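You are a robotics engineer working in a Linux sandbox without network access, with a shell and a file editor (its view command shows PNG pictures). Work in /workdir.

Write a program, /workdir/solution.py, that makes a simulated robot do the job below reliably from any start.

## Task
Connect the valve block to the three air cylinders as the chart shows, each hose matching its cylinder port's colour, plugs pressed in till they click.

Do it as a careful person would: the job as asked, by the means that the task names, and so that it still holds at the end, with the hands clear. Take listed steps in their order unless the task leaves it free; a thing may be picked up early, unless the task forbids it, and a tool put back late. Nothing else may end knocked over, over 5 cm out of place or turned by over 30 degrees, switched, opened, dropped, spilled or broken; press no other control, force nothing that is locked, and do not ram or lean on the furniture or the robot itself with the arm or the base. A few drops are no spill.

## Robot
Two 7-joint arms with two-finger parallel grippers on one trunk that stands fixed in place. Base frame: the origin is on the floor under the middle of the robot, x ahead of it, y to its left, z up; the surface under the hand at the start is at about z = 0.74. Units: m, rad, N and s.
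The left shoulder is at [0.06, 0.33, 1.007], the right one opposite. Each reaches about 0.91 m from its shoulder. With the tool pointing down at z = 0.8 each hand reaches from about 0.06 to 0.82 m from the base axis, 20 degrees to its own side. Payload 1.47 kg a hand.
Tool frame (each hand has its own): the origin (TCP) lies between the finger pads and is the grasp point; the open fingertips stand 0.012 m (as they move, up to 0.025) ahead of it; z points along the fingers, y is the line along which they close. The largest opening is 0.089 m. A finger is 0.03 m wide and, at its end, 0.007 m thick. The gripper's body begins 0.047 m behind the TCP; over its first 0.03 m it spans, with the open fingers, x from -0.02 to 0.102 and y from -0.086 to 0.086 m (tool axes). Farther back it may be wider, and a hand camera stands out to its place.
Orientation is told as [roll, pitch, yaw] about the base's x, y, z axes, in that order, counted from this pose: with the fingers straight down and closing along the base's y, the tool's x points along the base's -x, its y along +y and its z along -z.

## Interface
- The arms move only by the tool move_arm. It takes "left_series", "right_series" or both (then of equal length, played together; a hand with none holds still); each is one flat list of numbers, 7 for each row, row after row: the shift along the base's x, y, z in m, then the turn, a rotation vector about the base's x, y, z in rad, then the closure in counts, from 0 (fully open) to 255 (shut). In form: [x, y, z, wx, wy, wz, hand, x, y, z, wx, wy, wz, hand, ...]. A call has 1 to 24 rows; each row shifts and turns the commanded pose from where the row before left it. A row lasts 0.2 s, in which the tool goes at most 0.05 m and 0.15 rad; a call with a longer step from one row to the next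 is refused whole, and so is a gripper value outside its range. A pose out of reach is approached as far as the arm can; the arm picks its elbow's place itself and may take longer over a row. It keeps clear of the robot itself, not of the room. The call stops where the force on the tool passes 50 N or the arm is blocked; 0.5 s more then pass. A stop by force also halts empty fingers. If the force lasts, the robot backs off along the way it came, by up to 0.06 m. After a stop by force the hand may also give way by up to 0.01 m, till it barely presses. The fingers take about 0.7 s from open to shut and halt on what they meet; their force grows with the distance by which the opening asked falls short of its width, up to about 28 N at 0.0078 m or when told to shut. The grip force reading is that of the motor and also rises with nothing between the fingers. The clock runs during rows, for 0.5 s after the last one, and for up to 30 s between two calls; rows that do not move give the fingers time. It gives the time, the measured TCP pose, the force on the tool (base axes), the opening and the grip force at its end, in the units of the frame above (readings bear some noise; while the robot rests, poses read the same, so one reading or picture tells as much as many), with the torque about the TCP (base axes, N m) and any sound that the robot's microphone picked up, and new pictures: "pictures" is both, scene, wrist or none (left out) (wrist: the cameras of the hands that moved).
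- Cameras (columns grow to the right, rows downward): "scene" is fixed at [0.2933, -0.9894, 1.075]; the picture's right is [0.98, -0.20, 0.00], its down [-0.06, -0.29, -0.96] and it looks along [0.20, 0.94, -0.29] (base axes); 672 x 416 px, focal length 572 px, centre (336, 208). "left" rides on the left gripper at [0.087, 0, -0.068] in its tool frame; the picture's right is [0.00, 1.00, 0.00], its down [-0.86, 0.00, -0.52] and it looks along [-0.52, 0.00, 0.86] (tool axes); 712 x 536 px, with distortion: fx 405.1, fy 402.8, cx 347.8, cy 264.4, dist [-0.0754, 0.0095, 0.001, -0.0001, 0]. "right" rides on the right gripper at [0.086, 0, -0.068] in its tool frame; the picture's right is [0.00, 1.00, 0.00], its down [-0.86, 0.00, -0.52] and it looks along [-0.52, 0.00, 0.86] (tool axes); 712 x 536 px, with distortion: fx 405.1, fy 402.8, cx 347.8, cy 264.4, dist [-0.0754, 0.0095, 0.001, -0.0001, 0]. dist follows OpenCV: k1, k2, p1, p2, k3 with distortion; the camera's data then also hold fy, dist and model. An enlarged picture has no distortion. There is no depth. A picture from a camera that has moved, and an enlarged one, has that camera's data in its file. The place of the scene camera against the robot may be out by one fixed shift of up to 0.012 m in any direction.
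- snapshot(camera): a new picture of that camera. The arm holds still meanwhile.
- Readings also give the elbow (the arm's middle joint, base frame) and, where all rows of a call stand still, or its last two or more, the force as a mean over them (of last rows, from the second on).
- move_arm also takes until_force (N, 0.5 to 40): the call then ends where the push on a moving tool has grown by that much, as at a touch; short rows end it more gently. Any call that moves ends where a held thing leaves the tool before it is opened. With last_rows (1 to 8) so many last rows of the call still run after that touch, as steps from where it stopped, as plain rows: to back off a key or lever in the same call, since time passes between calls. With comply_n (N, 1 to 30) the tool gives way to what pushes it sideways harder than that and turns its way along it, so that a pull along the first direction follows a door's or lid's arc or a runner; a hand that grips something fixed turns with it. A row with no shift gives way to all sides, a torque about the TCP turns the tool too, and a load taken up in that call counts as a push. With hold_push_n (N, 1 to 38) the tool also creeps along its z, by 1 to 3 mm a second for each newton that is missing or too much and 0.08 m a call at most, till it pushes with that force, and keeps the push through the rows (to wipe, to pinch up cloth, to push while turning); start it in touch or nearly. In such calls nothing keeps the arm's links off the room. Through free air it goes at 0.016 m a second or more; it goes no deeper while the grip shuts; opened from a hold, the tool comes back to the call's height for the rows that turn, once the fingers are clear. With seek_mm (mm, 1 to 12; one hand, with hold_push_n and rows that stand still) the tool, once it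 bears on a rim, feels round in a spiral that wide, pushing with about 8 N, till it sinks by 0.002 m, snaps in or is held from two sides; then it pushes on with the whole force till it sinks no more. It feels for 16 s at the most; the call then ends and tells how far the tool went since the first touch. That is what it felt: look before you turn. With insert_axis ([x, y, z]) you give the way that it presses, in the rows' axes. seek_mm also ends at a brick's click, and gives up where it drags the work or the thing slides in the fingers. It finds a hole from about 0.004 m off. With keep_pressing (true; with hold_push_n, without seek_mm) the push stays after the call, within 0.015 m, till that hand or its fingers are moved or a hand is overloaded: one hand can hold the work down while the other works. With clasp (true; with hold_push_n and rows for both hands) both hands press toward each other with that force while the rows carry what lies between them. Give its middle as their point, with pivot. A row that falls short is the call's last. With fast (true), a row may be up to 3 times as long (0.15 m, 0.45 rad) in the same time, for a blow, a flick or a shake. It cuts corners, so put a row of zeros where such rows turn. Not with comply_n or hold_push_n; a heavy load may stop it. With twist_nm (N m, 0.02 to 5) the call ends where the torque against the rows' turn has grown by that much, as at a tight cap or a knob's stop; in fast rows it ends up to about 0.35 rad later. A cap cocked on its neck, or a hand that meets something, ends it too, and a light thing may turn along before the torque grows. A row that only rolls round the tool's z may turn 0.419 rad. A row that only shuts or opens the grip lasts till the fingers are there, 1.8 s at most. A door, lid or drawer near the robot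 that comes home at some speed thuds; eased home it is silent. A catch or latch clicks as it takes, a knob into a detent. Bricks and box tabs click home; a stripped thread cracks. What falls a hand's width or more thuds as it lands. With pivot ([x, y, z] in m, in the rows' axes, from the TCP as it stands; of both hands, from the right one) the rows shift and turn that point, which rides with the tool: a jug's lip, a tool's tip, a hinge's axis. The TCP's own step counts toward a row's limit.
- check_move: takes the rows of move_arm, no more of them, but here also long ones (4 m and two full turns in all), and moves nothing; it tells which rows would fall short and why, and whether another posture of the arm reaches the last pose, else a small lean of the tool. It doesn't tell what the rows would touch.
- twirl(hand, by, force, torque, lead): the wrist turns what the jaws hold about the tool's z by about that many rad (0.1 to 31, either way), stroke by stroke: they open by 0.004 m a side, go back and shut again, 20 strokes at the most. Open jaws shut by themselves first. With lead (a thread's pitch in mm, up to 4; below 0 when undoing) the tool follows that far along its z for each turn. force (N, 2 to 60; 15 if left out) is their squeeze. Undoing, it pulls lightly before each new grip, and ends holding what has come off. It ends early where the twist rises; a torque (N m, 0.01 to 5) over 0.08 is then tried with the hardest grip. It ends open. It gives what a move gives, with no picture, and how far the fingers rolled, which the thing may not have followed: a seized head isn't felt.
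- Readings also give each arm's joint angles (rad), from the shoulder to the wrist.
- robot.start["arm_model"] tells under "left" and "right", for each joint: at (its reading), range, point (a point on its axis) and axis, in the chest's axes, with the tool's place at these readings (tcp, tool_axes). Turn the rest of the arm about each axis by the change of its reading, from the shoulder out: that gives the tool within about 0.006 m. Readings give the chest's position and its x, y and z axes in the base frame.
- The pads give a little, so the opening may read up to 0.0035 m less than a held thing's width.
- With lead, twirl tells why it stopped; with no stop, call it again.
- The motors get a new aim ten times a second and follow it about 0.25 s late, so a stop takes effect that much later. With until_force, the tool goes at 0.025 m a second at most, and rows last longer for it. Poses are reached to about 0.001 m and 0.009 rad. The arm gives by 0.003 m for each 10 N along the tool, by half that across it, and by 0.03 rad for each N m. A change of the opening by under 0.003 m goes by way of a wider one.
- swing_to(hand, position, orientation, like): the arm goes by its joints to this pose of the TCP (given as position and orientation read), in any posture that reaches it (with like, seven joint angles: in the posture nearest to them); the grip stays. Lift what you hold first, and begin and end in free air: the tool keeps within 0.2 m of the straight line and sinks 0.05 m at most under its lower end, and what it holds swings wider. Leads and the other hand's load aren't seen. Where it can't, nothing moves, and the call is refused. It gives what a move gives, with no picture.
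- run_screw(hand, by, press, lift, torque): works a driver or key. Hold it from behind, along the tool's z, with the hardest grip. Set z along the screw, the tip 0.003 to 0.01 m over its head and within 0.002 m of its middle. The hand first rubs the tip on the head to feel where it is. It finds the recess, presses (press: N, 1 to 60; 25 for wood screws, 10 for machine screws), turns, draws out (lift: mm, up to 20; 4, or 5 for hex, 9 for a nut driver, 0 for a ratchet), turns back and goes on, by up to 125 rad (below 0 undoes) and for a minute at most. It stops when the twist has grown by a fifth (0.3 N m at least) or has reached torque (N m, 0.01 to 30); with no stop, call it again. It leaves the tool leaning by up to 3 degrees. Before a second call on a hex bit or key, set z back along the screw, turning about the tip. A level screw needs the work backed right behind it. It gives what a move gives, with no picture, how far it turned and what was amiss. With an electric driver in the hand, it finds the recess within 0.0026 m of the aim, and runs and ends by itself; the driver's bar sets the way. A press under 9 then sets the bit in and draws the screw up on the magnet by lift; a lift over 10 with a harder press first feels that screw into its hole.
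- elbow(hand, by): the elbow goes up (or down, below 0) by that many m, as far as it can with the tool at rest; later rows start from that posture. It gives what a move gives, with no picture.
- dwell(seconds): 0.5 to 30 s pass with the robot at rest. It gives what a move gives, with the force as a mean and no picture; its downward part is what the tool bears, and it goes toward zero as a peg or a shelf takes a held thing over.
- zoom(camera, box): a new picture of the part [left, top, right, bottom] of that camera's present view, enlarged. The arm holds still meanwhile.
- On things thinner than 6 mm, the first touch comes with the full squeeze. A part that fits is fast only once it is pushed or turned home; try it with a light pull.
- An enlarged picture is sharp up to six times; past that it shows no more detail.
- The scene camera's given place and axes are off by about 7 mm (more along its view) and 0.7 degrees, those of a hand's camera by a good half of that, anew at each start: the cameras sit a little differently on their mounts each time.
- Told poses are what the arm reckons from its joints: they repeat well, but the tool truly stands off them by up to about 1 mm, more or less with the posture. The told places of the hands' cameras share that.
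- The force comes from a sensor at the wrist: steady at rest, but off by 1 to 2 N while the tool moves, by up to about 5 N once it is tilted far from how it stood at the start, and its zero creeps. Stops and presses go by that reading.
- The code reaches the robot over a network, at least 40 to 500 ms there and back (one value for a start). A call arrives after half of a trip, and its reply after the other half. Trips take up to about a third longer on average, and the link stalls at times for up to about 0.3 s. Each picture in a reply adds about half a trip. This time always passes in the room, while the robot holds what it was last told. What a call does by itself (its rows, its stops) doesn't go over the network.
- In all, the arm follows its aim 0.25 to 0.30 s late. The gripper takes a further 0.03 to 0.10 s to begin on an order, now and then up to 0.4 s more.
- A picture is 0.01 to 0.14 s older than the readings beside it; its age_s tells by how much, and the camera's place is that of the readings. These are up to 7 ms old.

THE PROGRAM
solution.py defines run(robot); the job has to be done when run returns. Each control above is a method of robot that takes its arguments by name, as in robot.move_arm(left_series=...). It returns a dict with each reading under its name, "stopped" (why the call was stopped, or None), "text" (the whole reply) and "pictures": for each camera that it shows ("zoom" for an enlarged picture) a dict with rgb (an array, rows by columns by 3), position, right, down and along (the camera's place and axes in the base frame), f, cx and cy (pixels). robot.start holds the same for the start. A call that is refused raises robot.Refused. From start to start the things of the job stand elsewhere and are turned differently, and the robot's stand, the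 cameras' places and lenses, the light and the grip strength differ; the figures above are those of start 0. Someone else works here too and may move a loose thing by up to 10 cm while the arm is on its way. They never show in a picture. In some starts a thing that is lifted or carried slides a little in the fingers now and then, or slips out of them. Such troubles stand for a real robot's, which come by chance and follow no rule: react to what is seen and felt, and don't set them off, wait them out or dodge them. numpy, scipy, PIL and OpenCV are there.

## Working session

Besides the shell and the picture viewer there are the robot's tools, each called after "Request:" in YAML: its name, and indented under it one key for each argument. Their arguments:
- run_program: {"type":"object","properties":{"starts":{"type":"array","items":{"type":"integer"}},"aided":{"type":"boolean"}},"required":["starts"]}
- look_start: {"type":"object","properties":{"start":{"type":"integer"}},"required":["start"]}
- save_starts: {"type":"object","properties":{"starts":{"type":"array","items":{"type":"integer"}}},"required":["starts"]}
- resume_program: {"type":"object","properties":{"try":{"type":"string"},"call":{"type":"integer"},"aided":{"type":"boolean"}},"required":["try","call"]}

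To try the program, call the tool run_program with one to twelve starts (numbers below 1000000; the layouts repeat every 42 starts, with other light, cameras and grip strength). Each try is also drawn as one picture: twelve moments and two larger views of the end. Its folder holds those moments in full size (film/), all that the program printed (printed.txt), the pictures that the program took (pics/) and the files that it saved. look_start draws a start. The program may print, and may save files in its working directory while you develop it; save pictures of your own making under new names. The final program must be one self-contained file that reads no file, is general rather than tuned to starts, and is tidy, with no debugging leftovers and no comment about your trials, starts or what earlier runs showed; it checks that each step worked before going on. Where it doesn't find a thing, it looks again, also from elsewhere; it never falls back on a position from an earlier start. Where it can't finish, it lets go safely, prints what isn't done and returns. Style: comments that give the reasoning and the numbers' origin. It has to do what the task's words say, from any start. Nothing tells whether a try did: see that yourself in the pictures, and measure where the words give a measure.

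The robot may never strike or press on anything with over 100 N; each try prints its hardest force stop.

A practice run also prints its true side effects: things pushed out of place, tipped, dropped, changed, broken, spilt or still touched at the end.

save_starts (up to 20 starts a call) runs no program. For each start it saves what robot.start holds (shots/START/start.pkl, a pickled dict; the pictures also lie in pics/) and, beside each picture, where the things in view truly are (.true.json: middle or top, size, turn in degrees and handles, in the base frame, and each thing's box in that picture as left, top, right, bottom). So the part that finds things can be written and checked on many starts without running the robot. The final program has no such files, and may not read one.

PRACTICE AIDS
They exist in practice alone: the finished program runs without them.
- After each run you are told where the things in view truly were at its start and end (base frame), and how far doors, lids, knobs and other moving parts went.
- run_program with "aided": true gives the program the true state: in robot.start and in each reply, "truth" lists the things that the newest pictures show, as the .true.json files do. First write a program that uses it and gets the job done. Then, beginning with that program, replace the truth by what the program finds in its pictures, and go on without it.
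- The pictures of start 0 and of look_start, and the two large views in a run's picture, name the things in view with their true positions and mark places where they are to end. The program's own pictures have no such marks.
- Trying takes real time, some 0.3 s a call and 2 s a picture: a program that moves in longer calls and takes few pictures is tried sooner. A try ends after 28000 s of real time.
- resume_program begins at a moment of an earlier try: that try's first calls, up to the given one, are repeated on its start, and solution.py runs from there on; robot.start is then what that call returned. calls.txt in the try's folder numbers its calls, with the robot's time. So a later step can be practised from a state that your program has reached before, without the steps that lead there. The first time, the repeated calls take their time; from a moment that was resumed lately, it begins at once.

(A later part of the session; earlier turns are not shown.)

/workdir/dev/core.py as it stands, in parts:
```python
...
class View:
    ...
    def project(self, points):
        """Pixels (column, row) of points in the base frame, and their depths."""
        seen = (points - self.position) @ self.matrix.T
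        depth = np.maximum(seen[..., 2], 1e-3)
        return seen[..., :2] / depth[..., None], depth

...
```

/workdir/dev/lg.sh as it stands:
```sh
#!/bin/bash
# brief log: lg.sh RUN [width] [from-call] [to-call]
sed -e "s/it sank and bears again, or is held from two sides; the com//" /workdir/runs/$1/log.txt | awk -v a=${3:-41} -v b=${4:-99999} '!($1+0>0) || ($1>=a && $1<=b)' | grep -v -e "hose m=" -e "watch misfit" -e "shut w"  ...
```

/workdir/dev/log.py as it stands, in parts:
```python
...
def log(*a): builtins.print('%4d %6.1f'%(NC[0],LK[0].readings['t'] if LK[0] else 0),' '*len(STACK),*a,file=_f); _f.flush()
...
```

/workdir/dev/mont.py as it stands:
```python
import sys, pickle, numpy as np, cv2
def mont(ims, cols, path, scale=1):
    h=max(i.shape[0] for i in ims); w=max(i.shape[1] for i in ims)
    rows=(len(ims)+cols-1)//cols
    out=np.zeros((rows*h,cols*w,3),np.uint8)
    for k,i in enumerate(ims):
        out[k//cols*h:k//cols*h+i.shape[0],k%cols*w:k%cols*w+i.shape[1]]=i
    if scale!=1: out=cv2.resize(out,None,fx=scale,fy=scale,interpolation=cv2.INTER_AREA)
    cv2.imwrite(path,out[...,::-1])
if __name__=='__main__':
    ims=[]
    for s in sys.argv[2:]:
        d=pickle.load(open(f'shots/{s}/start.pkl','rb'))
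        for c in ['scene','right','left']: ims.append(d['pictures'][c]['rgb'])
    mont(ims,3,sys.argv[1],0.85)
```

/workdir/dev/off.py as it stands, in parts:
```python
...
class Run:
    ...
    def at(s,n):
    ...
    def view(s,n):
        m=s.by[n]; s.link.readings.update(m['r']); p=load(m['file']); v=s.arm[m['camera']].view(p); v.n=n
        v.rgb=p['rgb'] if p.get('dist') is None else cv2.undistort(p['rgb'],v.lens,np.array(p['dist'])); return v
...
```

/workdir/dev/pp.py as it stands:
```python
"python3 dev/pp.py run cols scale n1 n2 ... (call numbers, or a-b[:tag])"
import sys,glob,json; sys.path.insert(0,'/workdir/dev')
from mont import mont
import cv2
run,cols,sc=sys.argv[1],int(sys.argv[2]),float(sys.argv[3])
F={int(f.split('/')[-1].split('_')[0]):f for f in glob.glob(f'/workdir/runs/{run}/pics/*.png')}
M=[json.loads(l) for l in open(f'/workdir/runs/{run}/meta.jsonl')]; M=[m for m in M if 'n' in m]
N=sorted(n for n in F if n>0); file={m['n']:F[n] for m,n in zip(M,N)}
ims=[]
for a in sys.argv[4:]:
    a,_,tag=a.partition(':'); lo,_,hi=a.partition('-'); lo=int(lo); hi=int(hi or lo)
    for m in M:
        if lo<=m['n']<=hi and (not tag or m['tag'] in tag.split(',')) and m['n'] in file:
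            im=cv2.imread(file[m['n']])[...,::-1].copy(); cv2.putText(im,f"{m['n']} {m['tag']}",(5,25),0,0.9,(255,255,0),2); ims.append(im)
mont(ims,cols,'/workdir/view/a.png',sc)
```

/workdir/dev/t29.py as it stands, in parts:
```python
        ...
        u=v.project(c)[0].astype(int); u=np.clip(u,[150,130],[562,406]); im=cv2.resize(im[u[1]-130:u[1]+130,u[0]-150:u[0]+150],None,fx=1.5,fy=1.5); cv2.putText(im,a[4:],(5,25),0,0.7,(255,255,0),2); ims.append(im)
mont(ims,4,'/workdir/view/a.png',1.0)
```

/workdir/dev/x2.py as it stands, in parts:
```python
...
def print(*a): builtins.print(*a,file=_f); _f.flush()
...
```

Request:
run_program:
  starts: [1,2,4,6,8,10,7,11,22,24,13,31]
  aided: true

```text
start 1: the simulator could not run this start; take another

start 2: the simulator could not run this start; take another

start 4: the simulator could not run this start; take another

start 6: the program ran to its end; ended at 1852 s after 753 calls; force stops 0; side effects: none; picture: runs/027_start6/film.png
truly, at the start (base frame, m): blue air hose middle [0.637, 0.276, 0.743]; blue hose plug middle [0.514, 0.314, 0.747], turned -97.0 degrees; blue hose plug middle [0.509, 0.267, 0.747], turned -97.0 degrees; red air hose middle [0.536, -0.174, 0.743]; red hose plug middle [0.428, -0.143, 0.747], turned -118.0 degrees; red hose plug middle [0.406, -0.185, 0.747], turned -118.0 degrees; blue air hose middle [0.497, 0.329, 0.744]; blue hose plug middle [0.419, 0.319, 0.747], turned -125.0 degrees; blue hose plug middle [0.392, 0.28, 0.747], turned -125.0 degrees; blue air hose middle [0.726, 0.475, 0.743]; blue hose plug middle [0.611, 0.532, 0.747], turned -105.0 degrees; blue hose plug middle [0.598, 0.486, 0.747], turned -105.0 degrees; red air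 hose middle [0.667, -0.194, 0.743]; red hose plug middle [0.539, -0.209, 0.747], turned -72.0 degrees; red hose plug middle [0.554, -0.254, 0.747], turned -72.0 degrees; red air hose middle [0.563, -0.291, 0.743]
truly, at the end (base frame, m): blue air hose middle [0.541, 0.011, 0.802]; blue hose plug middle [0.57, 0.0, 0.788], turned -113.0 degrees; blue hose plug middle [0.478, 0.116, 0.787], turned -81.0 degrees; red air hose middle [0.547, 0.203, 0.798]; red hose plug middle [0.478, 0.158, 0.788], turned -65.0 degrees; red hose plug middle [0.65, 0.19, 0.788], turned -12.0 degrees; blue air hose middle [0.515, 0.175, 0.849]; blue hose plug middle [0.57, 0.095, 0.787], turned 16.0 degrees; blue hose plug middle [0.478, 0.2, 0.788], turned -132.0 degrees; blue air hose middle [0.55, 0.107, 0.884]; blue hose plug middle [0.478, 0.074, 0.787], turned -147.0 degrees; blue hose plug middle [0.57, 0.19, 0.787], turned -173.0 degrees; red air hose middle [0.55, 0.095, 0.807]; red hose plug middle [0.478, -0.01, 0.787], turned -83.0 degrees; red hose plug middle [0.65, 0.095, 0.787], turned 30.0 degrees; red air hose middle [0.573, 0.058, 0.872]

start 8: the program ran to its end; ended at 2961 s after 1133 calls; force stops 0; side effects: none; picture: runs/027_start8/film.png
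truly, at the start (base frame, m): blue air hose middle [0.736, 0.338, 0.744]; blue hose plug middle [0.622, 0.28, 0.747], turned -52.0 degrees; blue hose plug middle [0.65, 0.243, 0.747], turned -52.0 degrees; red air hose middle [0.697, -0.221, 0.744]; red hose plug middle [0.587, -0.151, 0.747], turned -112.0 degrees; red hose plug middle [0.572, -0.2, 0.747], turned -110.0 degrees; blue air hose middle [0.64, 0.39, 0.743]; blue hose plug middle [0.514, 0.416, 0.747], turned -91.0 degrees; blue hose plug middle [0.513, 0.369, 0.747], turned -91.0 degrees; blue air hose middle [0.797, 0.4, 0.744]; blue hose plug middle [0.702, 0.487, 0.747], turned -122.0 degrees; blue hose plug middle [0.678, 0.447, 0.747], turned -123.0 degrees; red air hose middle [0.815, -0.257, 0.744]; red hose plug middle [0.691, -0.213, 0.747], turned -103.0 degrees; red hose plug middle [0.688, -0.294, 0.747], turned -83.0 degrees; red air hose middle [0.683, -0.221, 0.746]
truly, at the end (base frame, m): blue air hose middle [0.672, 0.013, 0.803]; blue hose plug middle [0.578, 0.066, 0.787], turned -91.0 degrees; blue hose plug middle [0.67, -0.05, 0.787], turned -77.0 degrees; red air hose middle [0.684, 0.002, 0.814]; red hose plug middle [0.578, -0.06, 0.788], turned 98.0 degrees; red hose plug middle [0.75, 0.045, 0.787], turned 166.0 degrees; blue air hose middle [0.617, 0.081, 0.905]; blue hose plug middle [0.67, 0.045, 0.788], turned 112.0 degrees; blue hose plug middle [0.578, 0.15, 0.787], turned -104.0 degrees; blue air hose middle [0.68, 0.049, 0.867]; blue hose plug middle [0.67, 0.14, 0.788], turned -151.0 degrees; blue hose plug middle [0.578, 0.024, 0.787], turned -158.0 degrees; red air hose middle [0.683, 0.02, 0.877]; red hose plug middle [0.578, -0.018, 0.788], turned 28.0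 degrees; red hose plug middle [0.75, -0.05, 0.787], turned -20.0 degrees; red air hose middle [0.653, 0.188, 0.821]

start 10: the program ran to its end; ended at 2165 s after 822 calls; force stops 0; side effects: none; picture: runs/027_start10/film.png
truly, at the start (base frame, m): blue air hose middle [0.589, 0.275, 0.743]; blue hose plug middle [0.466, 0.311, 0.747], turned -96.0 degrees; blue hose plug middle [0.462, 0.264, 0.747], turned -96.0 degrees; red air hose middle [0.67, -0.119, 0.743]; red hose plug middle [0.541, -0.134, 0.747], turned -70.0 degrees; red hose plug middle [0.557, -0.178, 0.747], turned -70.0 degrees; blue air hose middle [0.686, 0.355, 0.743]; blue hose plug middle [0.558, 0.357, 0.747], turned -81.0 degrees; blue hose plug middle [0.566, 0.311, 0.747], turned -81.0 degrees; blue air hose middle [0.668, 0.428, 0.743]; blue hose plug middle [0.546, 0.467, 0.747], turned -97.0 degrees; blue hose plug middle [0.54, 0.421, 0.747], turned -97.0 degrees; red air hose middle [0.589, -0.266, 0.743]; red hose plug middle [0.476, -0.207, 0.747], turned -107.0 degrees; red hose plug middle [0.462, -0.251, 0.747], turned -107.0 degrees; red air hose middle [0.739, -0.265, 0.744]
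truly, at the end (base frame, m): blue air hose middle [0.606, -0.001, 0.798]; blue hose plug middle [0.62, -0.05, 0.787], turned 105.0 degrees; blue hose plug middle [0.528, 0.066, 0.788], turned -82.0 degrees; red air hose middle [0.62, 0.186, 0.824]; red hose plug middle [0.528, 0.108, 0.787], turned -77.0 degrees; red hose plug middle [0.7, 0.14, 0.788], turned -8.0 degrees; blue air hose middle [0.625, 0.13, 0.833]; blue hose plug middle [0.62, 0.045, 0.788], turned -141.0 degrees; blue hose plug middle [0.528, 0.15, 0.788], turned -99.0 degrees; blue air hose middle [0.618, 0.043, 0.843]; blue hose plug middle [0.528, 0.024, 0.787], turned -161.0 degrees; blue hose plug middle [0.62, 0.14, 0.788], turned -148.0 degrees; red air hose middle [0.619, -0.021, 0.893]; red hose plug middle [0.7, -0.05, 0.787], turned -19.0 degrees; red hose plug middle [0.528, -0.018, 0.787], turned -34.0 degrees; red air hose middle [0.603, 0.049, 0.823]

start 7: the program ran to its end; ended at 2334 s after 962 calls; force stops 0; side effects: none; picture: runs/027_start7/film.png
truly, at the start (base frame, m): blue air hose middle [0.525, 0.075, 0.782]; blue hose plug middle [0.494, 0.174, 0.748], turned -65.0 degrees; blue hose plug middle [0.48, 0.123, 0.747], turned -87.0 degrees; red air hose middle [0.639, -0.208, 0.746]; red hose plug middle [0.523, -0.19, 0.747], turned -106.0 degrees; red hose plug middle [0.51, -0.235, 0.747], turned -106.0 degrees; blue air hose middle [0.65, 0.316, 0.743]; blue hose plug middle [0.523, 0.302, 0.747], turned -73.0 degrees; blue hose plug middle [0.536, 0.257, 0.747], turned -73.0 degrees; blue air hose middle [0.78, 0.485, 0.743]; blue hose plug middle [0.652, 0.495, 0.747], turned -84.0 degrees; blue hose plug middle [0.657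, 0.449, 0.747], turned -84.0 degrees; red air hose middle [0.701, -0.208, 0.743]; red hose plug middle [0.577, -0.24, 0.747], turned -65.0 degrees; red hose plug middle [0.597, -0.282, 0.747], turned -65.0 degrees; red air hose middle [0.707, -0.317, 0.743]
truly, at the end (base frame, m): blue air hose middle [0.61, 0.047, 0.798]; blue hose plug middle [0.67, -0.05, 0.787], turned 154.0 degrees; blue hose plug middle [0.578, 0.066, 0.787], turned -7.0 degrees; red air hose middle [0.657, 0.181, 0.814]; red hose plug middle [0.578, 0.108, 0.788], turned -96.0 degrees; red hose plug middle [0.75, 0.14, 0.788], turned -12.0 degrees; blue air hose middle [0.633, 0.081, 0.904]; blue hose plug middle [0.67, 0.046, 0.788], turned 133.0 degrees; blue hose plug middle [0.578, 0.15, 0.788], turned -102.0 degrees; blue air hose middle [0.666, 0.045, 0.857]; blue hose plug middle [0.578, 0.024, 0.787], turned -152.0 degrees; blue hose plug middle [0.67, 0.14, 0.787], turned -148.0 degrees; red air hose middle [0.684, -0.019, 0.822]; red hose plug middle [0.578, -0.06, 0.787], turned -81.0 degrees; red hose plug middle [0.75, 0.045, 0.788], turned 87.0 degrees; red air hose middle [0.672, 0.013, 0.872]

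start 11: the program ran to its end; ended at 2180 s after 792 calls; force stops 0; side effects: none; picture: runs/027_start11/film.png
truly, at the start (base frame, m): blue air hose middle [0.747, 0.061, 0.743]; blue hose plug middle [0.641, 0.132, 0.747], turned -113.0 degrees; blue hose plug middle [0.622, 0.089, 0.747], turned -113.0 degrees; red air hose middle [0.547, -0.263, 0.744]; red hose plug middle [0.426, -0.222, 0.747], turned -78.0 degrees; red hose plug middle [0.444, -0.262, 0.747], turned -81.0 degrees; blue air hose middle [0.611, 0.183, 0.743]; blue hose plug middle [0.483, 0.198, 0.747], turned -86.0 degrees; blue hose plug middle [0.487, 0.151, 0.747], turned -86.0 degrees; blue air hose middle [0.588, 0.259, 0.743]; blue hose plug middle [0.472, 0.312, 0.747], turned -104.0 degrees; blue hose plug middle [0.46, 0.266, 0.747], turned -104.0 degrees; red air hose middle [0.688, -0.445, 0.743]; red hose plug middle [0.575, -0.383, 0.747], turned -108.0 degrees; red hose plug middle [0.561, -0.428, 0.747], turned -108.0 degrees; red air hose middle [0.741, -0.526, 0.743]
truly, at the end (base frame, m): blue air hose middle [0.602, -0.071, 0.887]; blue hose plug middle [0.62, -0.01, 0.787], turned -156.0 degrees; blue hose plug middle [0.528, -0.126, 0.787], turned -140.0 degrees; red air hose middle [0.631, -0.047, 0.876]; red hose plug middle [0.528, -0.042, 0.787], turned -76.0 degrees; red hose plug middle [0.7, -0.01, 0.787], turned -62.0 degrees; blue air hose middle [0.604, -0.151, 0.793]; blue hose plug middle [0.62, -0.2, 0.787], turned 43.0 degrees; blue hose plug middle [0.528, -0.084, 0.788], turned -84.0 degrees; blue air hose middle [0.609, -0.021, 0.871]; blue hose plug middle [0.62, -0.105, 0.787], turned -112.0 degrees; blue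 hose plug middle [0.528, 0.0, 0.787], turned -102.0 degrees; red air hose middle [0.594, -0.106, 0.847]; red hose plug middle [0.528, -0.21, 0.787], turned -76.0 degrees; red hose plug middle [0.7, -0.105, 0.787], turned 15.0 degrees; red air hose middle [0.62, -0.151, 0.885]

start 22: the program ran to its end; ended at 2112 s after 770 calls; force stops 0; side effects: none; picture: runs/027_start22/film.png
truly, at the start (base frame, m): blue air hose middle [0.752, 0.363, 0.764]; blue hose plug middle [0.629, 0.349, 0.747], turned -70.0 degrees; blue hose plug middle [0.646, 0.304, 0.747], turned -70.0 degrees; red air hose middle [0.56, -0.087, 0.743]; red hose plug middle [0.432, -0.074, 0.747], turned -85.0 degrees; red hose plug middle [0.436, -0.121, 0.747], turned -85.0 degrees; blue air hose middle [0.613, 0.297, 0.743]; blue hose plug middle [0.486, 0.316, 0.747], turned -88.0 degrees; blue hose plug middle [0.488, 0.27, 0.747], turned -88.0 degrees; blue air hose middle [0.629, 0.487, 0.743]; blue hose plug middle [0.508, 0.53, 0.747], turned -99.0 degrees; blue hose plug middle [0.5, 0.483, 0.747], turned -99.0 degrees; red air hose middle [0.73, -0.225, 0.743]; red hose plug middle [0.61, -0.178, 0.747], turned -101.0 degrees; red hose plug middle [0.601, -0.224, 0.747], turned -101.0 degrees; red air hose middle [0.604, -0.338, 0.743]
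truly, at the end (base frame, m): blue air hose middle [0.606, 0.044, 0.802]; blue hose plug middle [0.528, 0.116, 0.787], turned -87.0 degrees; blue hose plug middle [0.62, 0.0, 0.787], turned 27.0 degrees; red air hose middle [0.622, 0.24, 0.825]; red hose plug middle [0.528, 0.158, 0.787], turned -66.0 degrees; red hose plug middle [0.7, 0.19, 0.787], turned -9.0 degrees; blue air hose middle [0.583, 0.146, 0.903]; blue hose plug middle [0.62, 0.095, 0.788], turned -165.0 degrees; blue hose plug middle [0.528, 0.2, 0.787], turned -103.0 degrees; blue air hose middle [0.616, 0.098, 0.868]; blue hose plug middle [0.528, 0.074, 0.788], turned -143.0 degrees; blue hose plug middle [0.62, 0.19, 0.788], turned -151.0 degrees; red air hose middle [0.602, 0.074, 0.831]; red hose plug middle [0.528, -0.01, 0.787], turned -77.0 degrees; red hose plug middle [0.7, 0.095, 0.787], turned -21.0 degrees; red air hose middle [0.625, 0.061, 0.867]

start 24: the simulator could not run this start; take another

start 13: the program ran to its end; ended at 2808 s after 1106 calls; force stops 0; side effects: none; picture: runs/027_start13/film.png
truly, at the start (base frame, m): blue air hose middle [0.623, 0.306, 0.743]; blue hose plug middle [0.498, 0.337, 0.747], turned -93.0 degrees; blue hose plug middle [0.496, 0.29, 0.747], turned -93.0 degrees; red air hose middle [0.602, -0.032, 0.769]; red hose plug middle [0.498, 0.019, 0.747], turned -102.0 degrees; red hose plug middle [0.486, -0.029, 0.747], turned -106.0 degrees; blue air hose middle [0.84, 0.368, 0.743]; blue hose plug middle [0.72, 0.403, 0.747], turned -103.0 degrees; blue hose plug middle [0.71, 0.358, 0.747], turned -103.0 degrees; blue air hose middle [0.755, 0.487, 0.743]; blue hose plug middle [0.627, 0.491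, 0.747], turned -81.0 degrees; blue hose plug middle [0.634, 0.445, 0.747], turned -81.0 degrees; red air hose middle [0.645, -0.141, 0.743]; red hose plug middle [0.521, -0.088, 0.747], turned -107.0 degrees; red hose plug middle [0.522, -0.142, 0.747], turned -104.0 degrees; red air hose middle [0.617, -0.257, 0.743]
truly, at the end (base frame, m): blue air hose middle [0.643, 0.111, 0.826]; blue hose plug middle [0.67, 0.0, 0.787], turned -148.0 degrees; blue hose plug middle [0.578, 0.116, 0.788], turned -79.0 degrees; red air hose middle [0.617, -0.045, 0.765]; red hose plug middle [0.498, 0.019, 0.747], turned -103.0 degrees; red hose plug middle [0.603, -0.048, 0.747], turned 92.0 degrees; blue air hose middle [0.84, 0.368, 0.743]; blue hose plug middle [0.721, 0.404, 0.747], turned -105.0 degrees; blue hose plug middle [0.71, 0.358, 0.747], turned -103.0 degrees; blue air hose middle [0.599, 0.105, 0.88]; blue hose plug middle [0.67, 0.095, 0.787], turned 142.0 degrees; blue hose plug middle [0.578, 0.2, 0.788], turned -100.0 degrees; red air hose middle [0.661, 0.212, 0.792]; red hose plug middle [0.578, 0.158, 0.787], turned -66.0 degrees; red hose plug middle [0.75, 0.19, 0.787], turned 10.0 degrees; red air hose middle [0.666, 0.071, 0.891]

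start 31: the program ran to its end; ended at 2347 s after 853 calls; force stops 0; side effects: none; picture: runs/027_start31/film.png
truly, at the start (base frame, m): blue air hose middle [0.548, 0.078, 0.743]; blue hose plug middle [0.44, 0.108, 0.747], turned -119.0 degrees; blue hose plug middle [0.418, 0.067, 0.747], turned -119.0 degrees; red air hose middle [0.591, -0.385, 0.744]; red hose plug middle [0.493, -0.298, 0.747], turned -123.0 degrees; red hose plug middle [0.47, -0.348, 0.747], turned -118.0 degrees; blue air hose middle [0.711, 0.111, 0.743]; blue hose plug middle [0.596, 0.157, 0.747], turned -101.0 degrees; blue hose plug middle [0.587, 0.112, 0.747], turned -101.0 degrees; blue air hose middle [0.544, 0.212, 0.743]; blue hose plug middle [0.435, 0.279, 0.747], turned -111.0 degrees; blue hose plug middle [0.418, 0.235, 0.747], turned -111.0 degrees; red air hose middle [0.531, -0.386, 0.745]; red hose plug middle [0.402, -0.395, 0.747], turned -75.0 degrees; red hose plug middle [0.415, -0.439, 0.747], turned -73.0 degrees; red air hose middle [0.635, -0.614, 0.743]
truly, at the end (base frame, m): blue air hose middle [0.575, -0.101, 0.846]; blue hose plug middle [0.57, -0.01, 0.787], turned -138.0 degrees; blue hose plug middle [0.478, -0.125, 0.787], turned -2.0 degrees; red air hose middle [0.567, 0.035, 0.806]; red hose plug middle [0.478, -0.042, 0.787], turned -74.0 degrees; red hose plug middle [0.65, -0.01, 0.787], turned -15.0 degrees; blue air hose middle [0.58, -0.007, 0.815]; blue hose plug middle [0.478, 0.0, 0.787], turned -104.0 degrees; blue hose plug middle [0.57, -0.105, 0.787], turned -38.0 degrees; blue air hose middle [0.583, -0.115, 0.822]; blue hose plug middle [0.57, -0.2, 0.787], turned 81.0 degrees; blue hose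 plug middle [0.478, -0.083, 0.788], turned -85.0 degrees; red air hose middle [0.546, -0.115, 0.8]; red hose plug middle [0.478, -0.21, 0.788], turned -97.0 degrees; red hose plug middle [0.65, -0.105, 0.788], turned 125.0 degrees; red air hose middle [0.573, -0.144, 0.874]
```

```bash
cd /workdir/dev; cp -r p p_v027; ls ../runs | grep 027; cat > sm.sh <<'E'
#!/bin/bash
# one-line-per-event summary
python3 - "$@" <<'P'
import sys,re,glob
for run in sys.argv[1:]:
  for f in sorted(glob.glob(f'/workdir/runs/{run}/log.txt')):
    o=[]
    for l in open(f):
        w=l.split()
        if len(w)<3 or not w[0].isdigit(): continue
        m=re.search(r"press_in \(\('(\w+)', (\d)\), (-?\d+)",l)
        if m: o.append(f"{m[1][0]}{m[2]}:")
        elif w[2]=='PRESS': o[-1]+='+' if 'True' in l else '-' if float(w[6])<6 else 'D'
        elif w[2]=='sweep': o[-1]+='~'
        elif w[2] in('shift','pull_out','seize','check_seats'): o.append(w[2][:5]+'@'+w[0])
        elif w[2]=='TROUBLE': o.append('[%s %s]'%(w[0],' '.join(w[3:]).replace('the ','')[:34]))
        elif w[2]=='STOP' and 'heard' in l: o.append('{%s %s}'%(w[0],re.search(r"heard: ([^']*)",l)[1]))
        elif w[2]=='STOP' and 'swing' in l: o.append('{%s swingstop}'%w[0])
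        elif w[2] in('END','ENOUGH','CRASH'): o.append(' '.join(w[2:5]))
    print(f.split('/')[-2],' '.join(o))
P
E
chmod +x sm.sh; ./sm.sh '027_*'
```

```text
027_start1
027_start10
027_start11
027_start13
027_start2
027_start22
027_start24
027_start31
027_start4
027_start6
027_start7
027_start8
027_start1 
027_start10 v1:+ r0:+ v2:+ [217 fingers did not close on barrel] b2:+ v5:+ r1:+ v0:+ b1: [486 plug has slid too far in fingers] b1:+ r2:+ shift@602 v4:+ b0:+ v3:+ check@798 END real 4018
027_start11 v1:+ r0:+ v2:+ b2:-+ v5:+ r1:+ v0:+ b1:+ r2:+ v4:+ shift@603 b0:+ v3:-+ check@764 END real 3937
027_start13 shift@67 [76 hose is caught somewhere] v1:+ shift@142 [153 hose is caught somewhere] r0:+ v2:+ [296 fingers did not close on barrel] [319 fingers met something on their way] shift@337 b2:+ shift@416 [427 hose is caught somewhere] shift@441 [452 hose is caught somewhere] {482 thud} [483 right hand is held back by a hose] [520 right hand is held back by a hose] shift@532 [543 hose is caught somewhere] shift@559 [570 hose is caught somewhere] shift@586 [597 hose is caught somewhere] [628 right hand is held back by a hose] [658 right hand is held back by a hose] {684 thud} [685 right hand is held back by a hose] v5:--+ r1: [804 plug has slid too far in fingers] r1:+ v0:+ [927 fingers did not close on barrel] {955 thud} [956 left hand is held back by a hose] b1:+ shift@1019 [1029 hose is caught somewhere] shift@1045 [1055 hose is caught somewhere] shift@1070 [1080 hose is caught somewhere] shift@1094 [1104 hose is caught somewhere] ENOUGH real 5579
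027_start2 
027_start22 v1:+ r0:+ v2:+ [221 fingers did not close on barrel] b2:-~+ v5:+ r1:+ v0:+ [456 fingers did not close on barrel] b1:+ r2:+ v4:+ b0:+ v3:+ check@743 END real 3739
027_start24 
027_start31 v1:+ r0:+ v2:+ [227 fingers did not close on barrel] b2:+ v5:+ r1:+ v0:+ [457 fingers did not close on barrel] b1:+ r2:+ v4:+ b0:----+ [740 fingers did not close on barrel] v3:+ check@822 END real 4092
027_start4 
027_start6 v1:+ r0:+ v2:-+ b2:+ v5:+ r1:+ v0:+ b1:+ r2:+ v4:+ b0:+ [607 right arm was stopped on its way] [608 right arm was stopped on its way] [609 right arm was stopped on its way] [610 right arm was stopped on its way] [611 right arm was stopped on its way] [612 right arm was stopped on its way] [613 right arm was stopped on its way] [614 right arm was stopped on its way] v3:-+ check@707 END real 3549
027_start7 v1:+ shift@120 r0:+ v2:+ shift@233 shift@260 shift@289 b2:+ v5:--+ r1:+ v0:----+ b1:+ r2:+ shift@672 shift@700 v4:+ [768 right arm has no free way there] shift@785 b0:+ v3:+ check@936 END real 4240
027_start8 shift@67 v1:+ r0:+ v2:+ [253 hose slipped out of fingers] [278 fingers did not close on barrel] [307 fingers did not close on barrel] shift@325 [332 hose slipped out of fingers] [363 fingers did not close on barrel] pull_@389 seize@389 {396 pop} v2:+ b2:+ v5:+ r1:+ [618 fingers did not close on barrel] v0:+ b1:+ r2:+ shift@784 v4:+ [861 fingers did not close on barrel] [882 fingers did not close on barrel] shift@899 shift@929 shift@959 b0:+ v3:+ check@1106 END real 5126
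```

```bash
cd /workdir/dev; ls ../runs/027_start6/film ../runs/027_start1; python3 - <<'E'
import cv2,glob,numpy as np
from mont import mont
ims=[]
for s in (6,7,8,10,11,22,31,13):
    f=sorted(glob.glob(f'/workdir/runs/027_start{s}/film/*'))[-1]; im=cv2.imread(f)[...,::-1].copy(); print(f,im.shape); cv2.putText(im,str(s),(5,25),0,0.9,(255,255,0),2); ims.append(im)
mont(ims,3,'/workdir/view/a.png',0.8)
E
```

```text
../runs/027_start1:
log.txt
meta.jsonl
pics
printed.txt
solution.py

../runs/027_start6/film:
00_0s.png
01_52s.png
02_89s.png
03_186s.png
04_295s.png
05_412s.png
06_653s.png
07_858s.png
08_1069s.png
09_1315s.png
10_1539s.png
11_1852s.png
/workdir/runs/027_start6/film/11_1852s.png (400, 640, 3)
/workdir/runs/027_start7/film/11_2334s.png (400, 640, 3)
/workdir/runs/027_start8/film/11_2961s.png (400, 640, 3)
/workdir/runs/027_start10/film/11_2165s.png (400, 640, 3)
/workdir/runs/027_start11/film/11_2180s.png (400, 640, 3)
/workdir/runs/027_start22/film/11_2112s.png (400, 640, 3)
/workdir/runs/027_start31/film/11_2347s.png (400, 640, 3)
/workdir/runs/027_start13/film/11_2808s.png (400, 640, 3)
```

View /workdir/runs/027_start6/film.png

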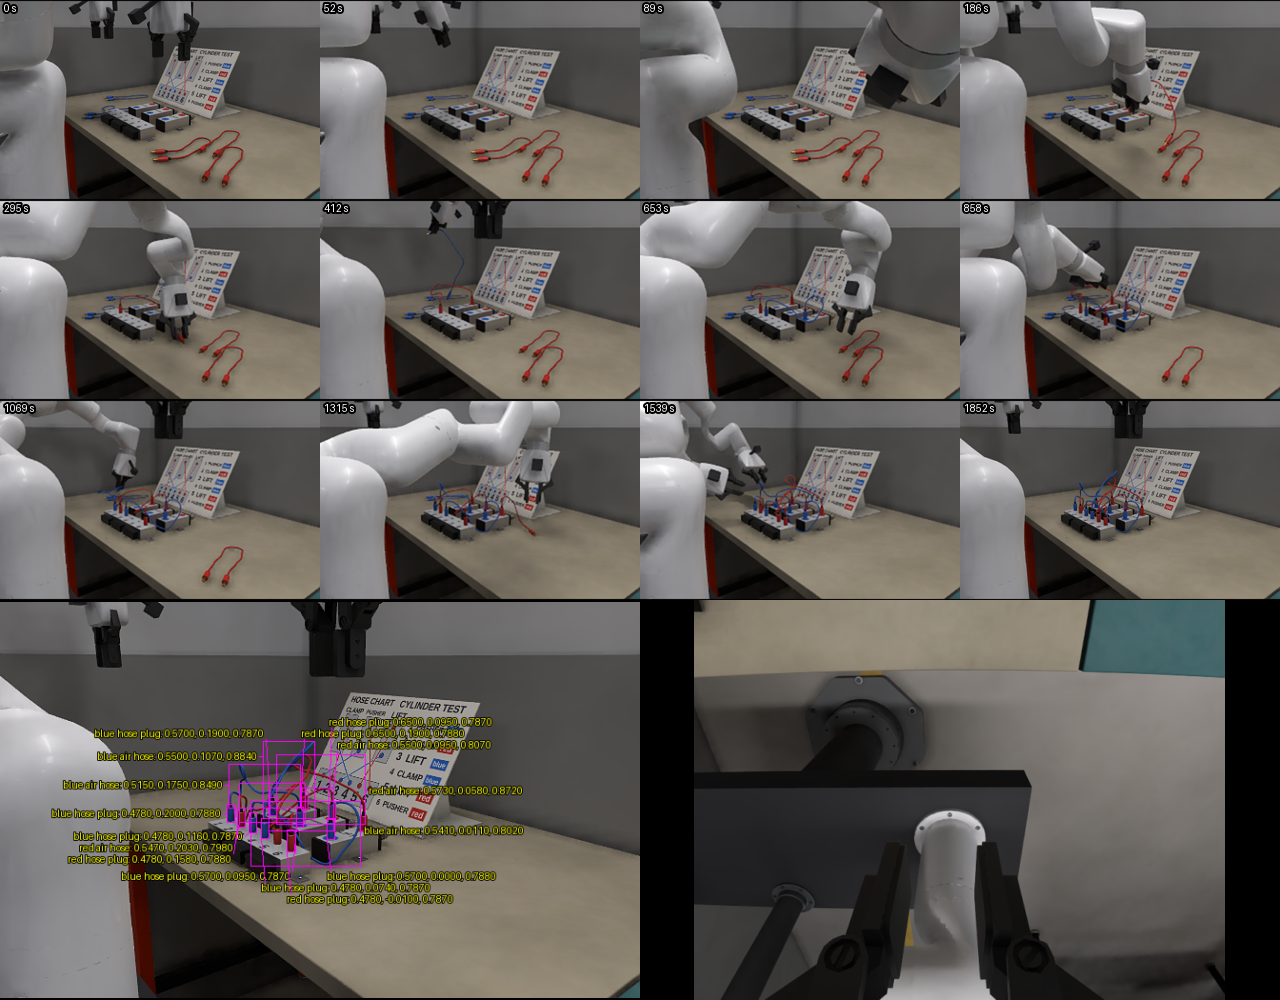

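```bash
cd /workdir/dev; ./lg.sh 027_start13 190 41 160 | grep -v -e felt; grep -e "hose m" ../runs/027_start13/log.txt | head -3 | cut -c1-220;  python3 pp.py 027_start13 3 0.8 44-80:look,shift; python3 - <<'E'
import cv2,glob
from mont import mont
from off import *
R=Run('027_start13')
ms=[m for m in R.M if m['tag'] in('look','shift') and m['camera']=='right' and m['n']<160]
print([(m['n'],m['tag']) for m in ms])
sel=[m for m in ms if m['tag']=='shift']+ms[:3]+[m for m in ms if 80<m['n']<140][:1]
ims=[]
for m in sel:
    im=cv2.imread(m['file'])[...,::-1].copy(); cv2.putText(im,str(m['n']),(5,25),0,0.9,(255,255,0),2); ims.append(im)
mont(ims,3,'/workdir/view/a.png',0.8)
E
```

```text
 42 63.1 [-0.7 -1.8 3.9 5.1 -1.8 0.4 -1.6 -2.9 -1.3 1.3 0.3 0.2 -0. -2.3]
 42 63.1 [-0.6 0.5 2.7 -4. 1.5 -4.3 1.7 -1.2 0.2 0.6 -0.2 -0.4 0.1 -2.6]
 42 63.1 [(red, (valve, 1), (red, 0)), (blue, (valve, 2), (blue, 2)), (red, (valve, 5), (red, 1)), (blue, (valve, 0), (blue, 1)), (red, (red, 2), (valve, 4)), (blue, (blue, 0), (valve, 3))]
 42 63.1 look red
 54 79.2 look blue
 67 102.4 shift (red, < [ 0.493 -0.03 0.747] [-0.96 0.28 -0. ] 0.79>, 0.2)
 74 126.1 STOP move_arm stopped in row 8 (right hand): F changed by as much as was asked [] [-1.1, 0.9, -1.8]
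 76 132.5 TROUBLE the hose is caught somewhere
 77 134.8 look red
 89 151.8 connect (6, (valve, 1))
 89 151.8 take_plug (right, < [ 0.528 -0.088 0.747] [-0.95 0.3 -0. ] 0.68>, angle 56)
 105 226.3 press_in ((valve, 1), 20)
 121 248.4 PRESS right True depth 14.4 off along -1.0 across -0.5 Fend [2.4 2.8 3.6] | 4/0 4/4 5/4 10/4 11/6 12/8 13/10 13/12 17/12S 17/4
 127 257.4 look red
 142 281.7 free end [(valve, 1)] [([0.11, -0.21, 0.75], [0.2, -0.9, -0.3])]
 142 281.7 shift (red, < [ 0.498 -0.042 0.747] [-1. 0.04 -0. ] 0.72>, 0.2)
 151 315.4 STOP move_arm stopped in row 10 (right hand): F changed by as much as was asked [] [-1.4, 0.9, -2.2]
 153 324.9 TROUBLE the hose is caught somewhere
 154 327.2 look red
  54   79.2      hose m=39 < [ 0.53  -0.143  0.747] [-0.97  0.26 -0.  ] 0.69> < [ 0.528 -0.088  0.747] [-0.96  0.3  -0.  ] 0.73>  top 0.75
  54   79.2      hose m=45 < [ 0.509 -0.304  0.747] [-0.86 -0.5  -0.  ] 0.74> < [ 0.532 -0.344  0.747] [-0.8 -0.6 -0. ] 0.77>  top 0.75
  54   79.2      hose m=37 < [ 0.493 -0.03   0.747] [-0.96  0.28 -0.  ] 0.79> < [0.504 0.018 0.75 ] [-0.9   0.37 -0.25] 0.90>  top 0.80
[(44, 'look'), (46, 'look'), (48, 'look'), (50, 'look'), (52, 'look'), (54, 'look'), (70, 'shift'), (79, 'look'), (81, 'look'), (83, 'look'), (85, 'look'), (87, 'look'), (89, 'look'), (132, 'look'), (134, 'look'), (136, 'look'), (138, 'look'), (140, 'look'), (142, 'look'), (147, 'shift'), (158, 'look')]
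```

View /workdir/view/a.png

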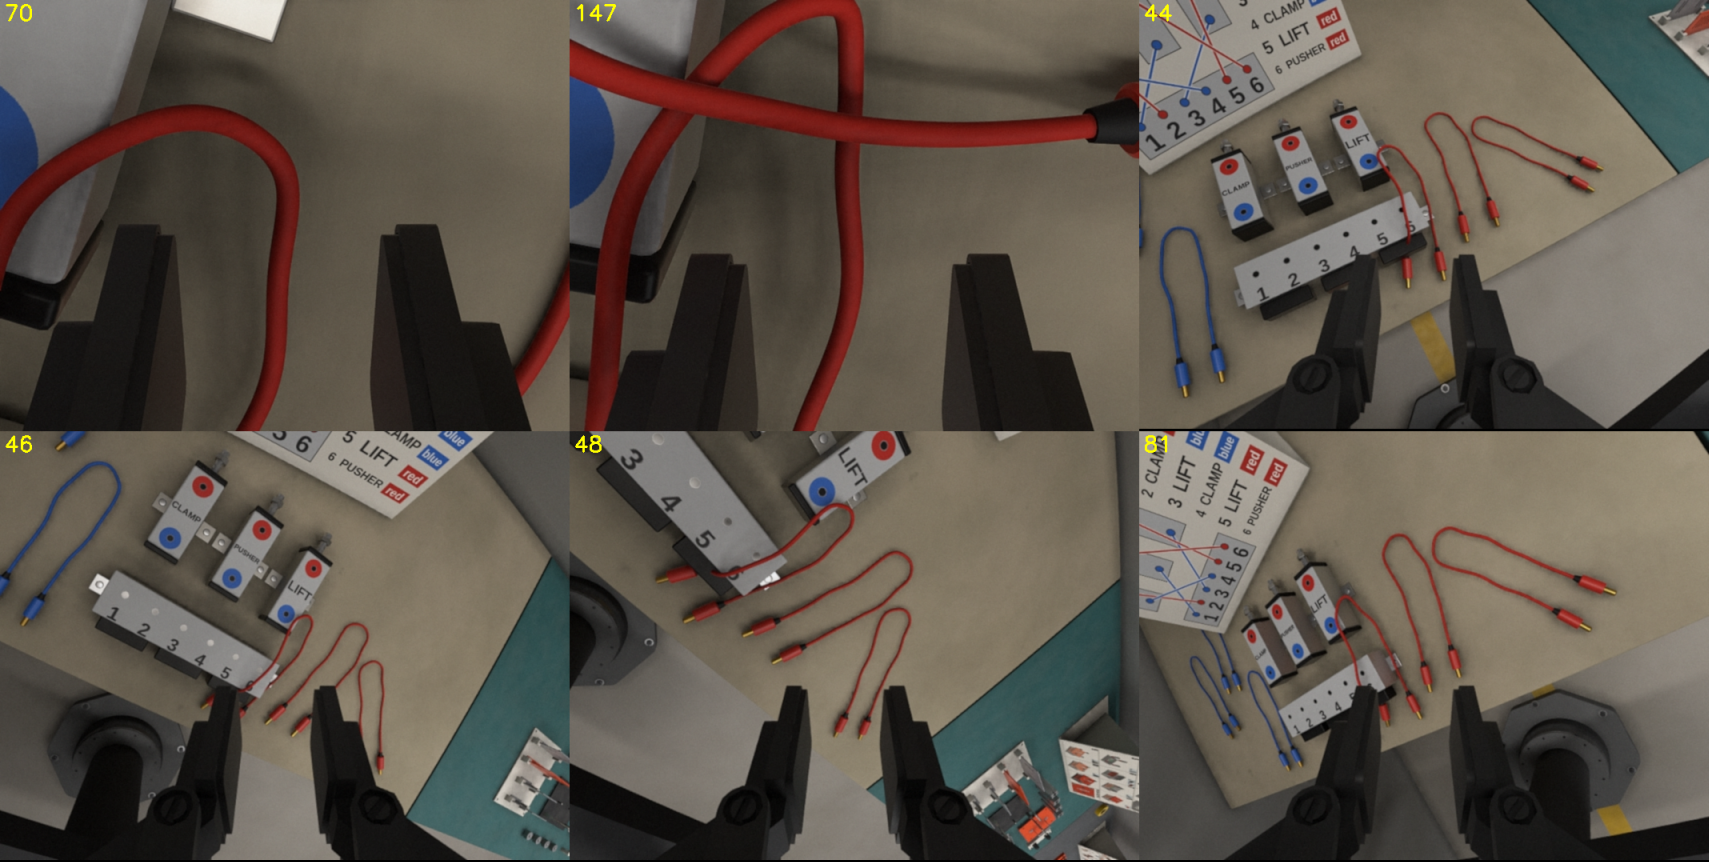

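```bash
cd /workdir/dev; grep -e STOP -e TROUBLE -e take_plug -e shift ../runs/027_start13/log.txt | awk '$1>400 && $1<700' | sed -e 's/the force on.*got//' -e 's/  */ /g' | cut -c1-150; python3 - <<'E'
from off import *
R=Run('027_start13')
ims=[]
for m in R.M:
    if m['n']<720 and (m['tag']=='look' and m['n'] in (48,46,134,136) or m['tag']=='take_plug' and m['n']>440 or m['tag']=='look' and 484<m['n']<520 ):
        R.at(m['n']); v=R.view(m['n']); P=np.array([.515,.016,.752]); (u,w),d=v.project(P)
        if not(30<u<680 and 30<w<500): continue
        h=int(v.f*0.05/d); im=cv2.getRectSubPix(v.rgb,(2*h,2*h),(float(u),float(w))); im=cv2.resize(im,(400,400),interpolation=cv2.INTER_CUBIC); cv2.putText(im,str(m['n']),(5,25),0,0.9,(255,255,0),2); ims.append(im)
mont(ims[:12],4,'/workdir/view/a.png',1)
E
```

```text
 416 989.4 shift ('red', '< [ 0.507 -0.036 0.747] [-0.98 0.21 -0. ] 0.65>', 0.2)
 425 1022.2 STOP move_arm stopped in row 6 (right hand): [] [-2.4, 0.5, -2.4]
 427 1028.4 TROUBLE the hose is caught somewhere
 441 1054.8 shift ('red', '< [0.505 0.018 0.748] [-0.92 0.38 -0.13] 0.74>', 0.012)
 450 1101.3 STOP move_arm stopped in row 11 (right hand): [] [-2.7, 1.5, -3.2]
 452 1111.2 TROUBLE the hose is caught somewhere
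 466 1142.1 take_plug ('right', '< [ 0.521 -0.067 0.747] [-1. 0.09 -0. ] 0.76>', 'angle 56', array([0.4, 0.9, 0. , 1.2, 0.2, 1.6, 0.4]))
 479 1191.6 STOP move_arm stopped in row 6 (right hand): [] [-1.9, 3.1, -4.5]
 482 1203.8 STOP move_arm stopped in row 4 (right hand): the held thing left the tool; the commanded pose is now the measured one ['heard: thud'] [-0.
 483 1207.0 TROUBLE the right hand is held back by a hose
 500 1233.2 take_plug ('right', '< [ 0.591 -0.163 0.747] [-0.3 0.95 -0. ] 0.73>', 'angle 56', array([0. , 0.6, 0.1, 1.7, 0.6, 1.1, 1. ]))
 510 1289.6 STOP move_arm stopped in row 7 (right hand): [] [-0.3, 1.9, -2.7]
 517 1322.7 STOP move_arm stopped in row 4 (right hand): [] [-0.6, -0.2, 2.6]
 520 1325.4 TROUBLE the right hand is held back by a hose
 532 1344.8 shift ('red', '< [ 0.562 -0.121 0.747] [ 0.02 1. -0. ] 0.72>', 0.2)
 541 1390.0 STOP move_arm stopped in row 6 (right hand): [] [-2.3, 0.8, -2.0]
 543 1395.6 TROUBLE the hose is caught somewhere
 559 1426.1 shift ('red', '< [ 0.578 -0.129 0.747] [-0.01 1. -0. ] 0.63>', 0.2)
 568 1468.3 STOP move_arm stopped in row 6 (right hand): [] [-1.9, 0.4, -1.7]
 570 1473.6 TROUBLE the hose is caught somewhere
 586 1504.0 shift ('red', '< [ 0.585 -0.13 0.747] [-0.01 1. -0. ] 0.68>', 0.2)
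 595 1550.5 STOP move_arm stopped in row 6 (right hand): [] [-2.2, 0.5, -1.5]
 597 1555.8 TROUBLE the hose is caught somewhere
 613 1589.7 take_plug ('right', '< [ 0.588 -0.13 0.747] [-0.02 1. -0. ] 0.67>', 'angle 56', array([0.1, 0.5, 0.1, 1.9, 0.8, 0.8, 1.1]))
 624 1636.9 STOP move_arm stopped in row 5 (right hand): [] [-0.2, 2.1, -2.4]
 627 1648.6 STOP move_arm stopped in row 6 (right hand): [] [-0.4, 1.5, -2.1]
 628 1652.6 TROUBLE the right hand is held back by a hose
 629 1662.4 STOP move_arm stopped in row 11 (right hand): [] [1.2, 0.4, -0.2]
 643 1685.8 take_plug ('right', '< [ 0.644 -0.202 0.75 ] [-0.1 1. 0.02] 0.75>', 'angle 56', array([-0.1, 0.6, 0.1, 1.6, 0.7, 1.1, 1.1]))
 654 1735.7 STOP move_arm stopped in row 4 (right hand): [] [0.6, 1.5, -2.0]
 657 1745.7 STOP move_arm stopped in row 3 (right hand): [] [0.1, 2.0, -2.4]
 658 1748.1 TROUBLE the right hand is held back by a hose
 659 1759.4 STOP move_arm stopped in row 14 (right hand): [] [0.8, 0.2, -0.6]
 673 1782.0 take_plug ('right', '< [ 0.647 -0.204 0.75 ] [-0.12 0.98 0.14] 0.75>', 'angle 56', array([-0.1, 0.7, 0.1, 1.6, 0.7, 1.1, 1. ]))
 684 1826.1 STOP move_arm stopped in row 3 (right hand): the held thing left the tool; the commanded pose is now the measured one ['heard: thud'] [0.8
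 685 1828.5 TROUBLE the right hand is held back by a hose
```

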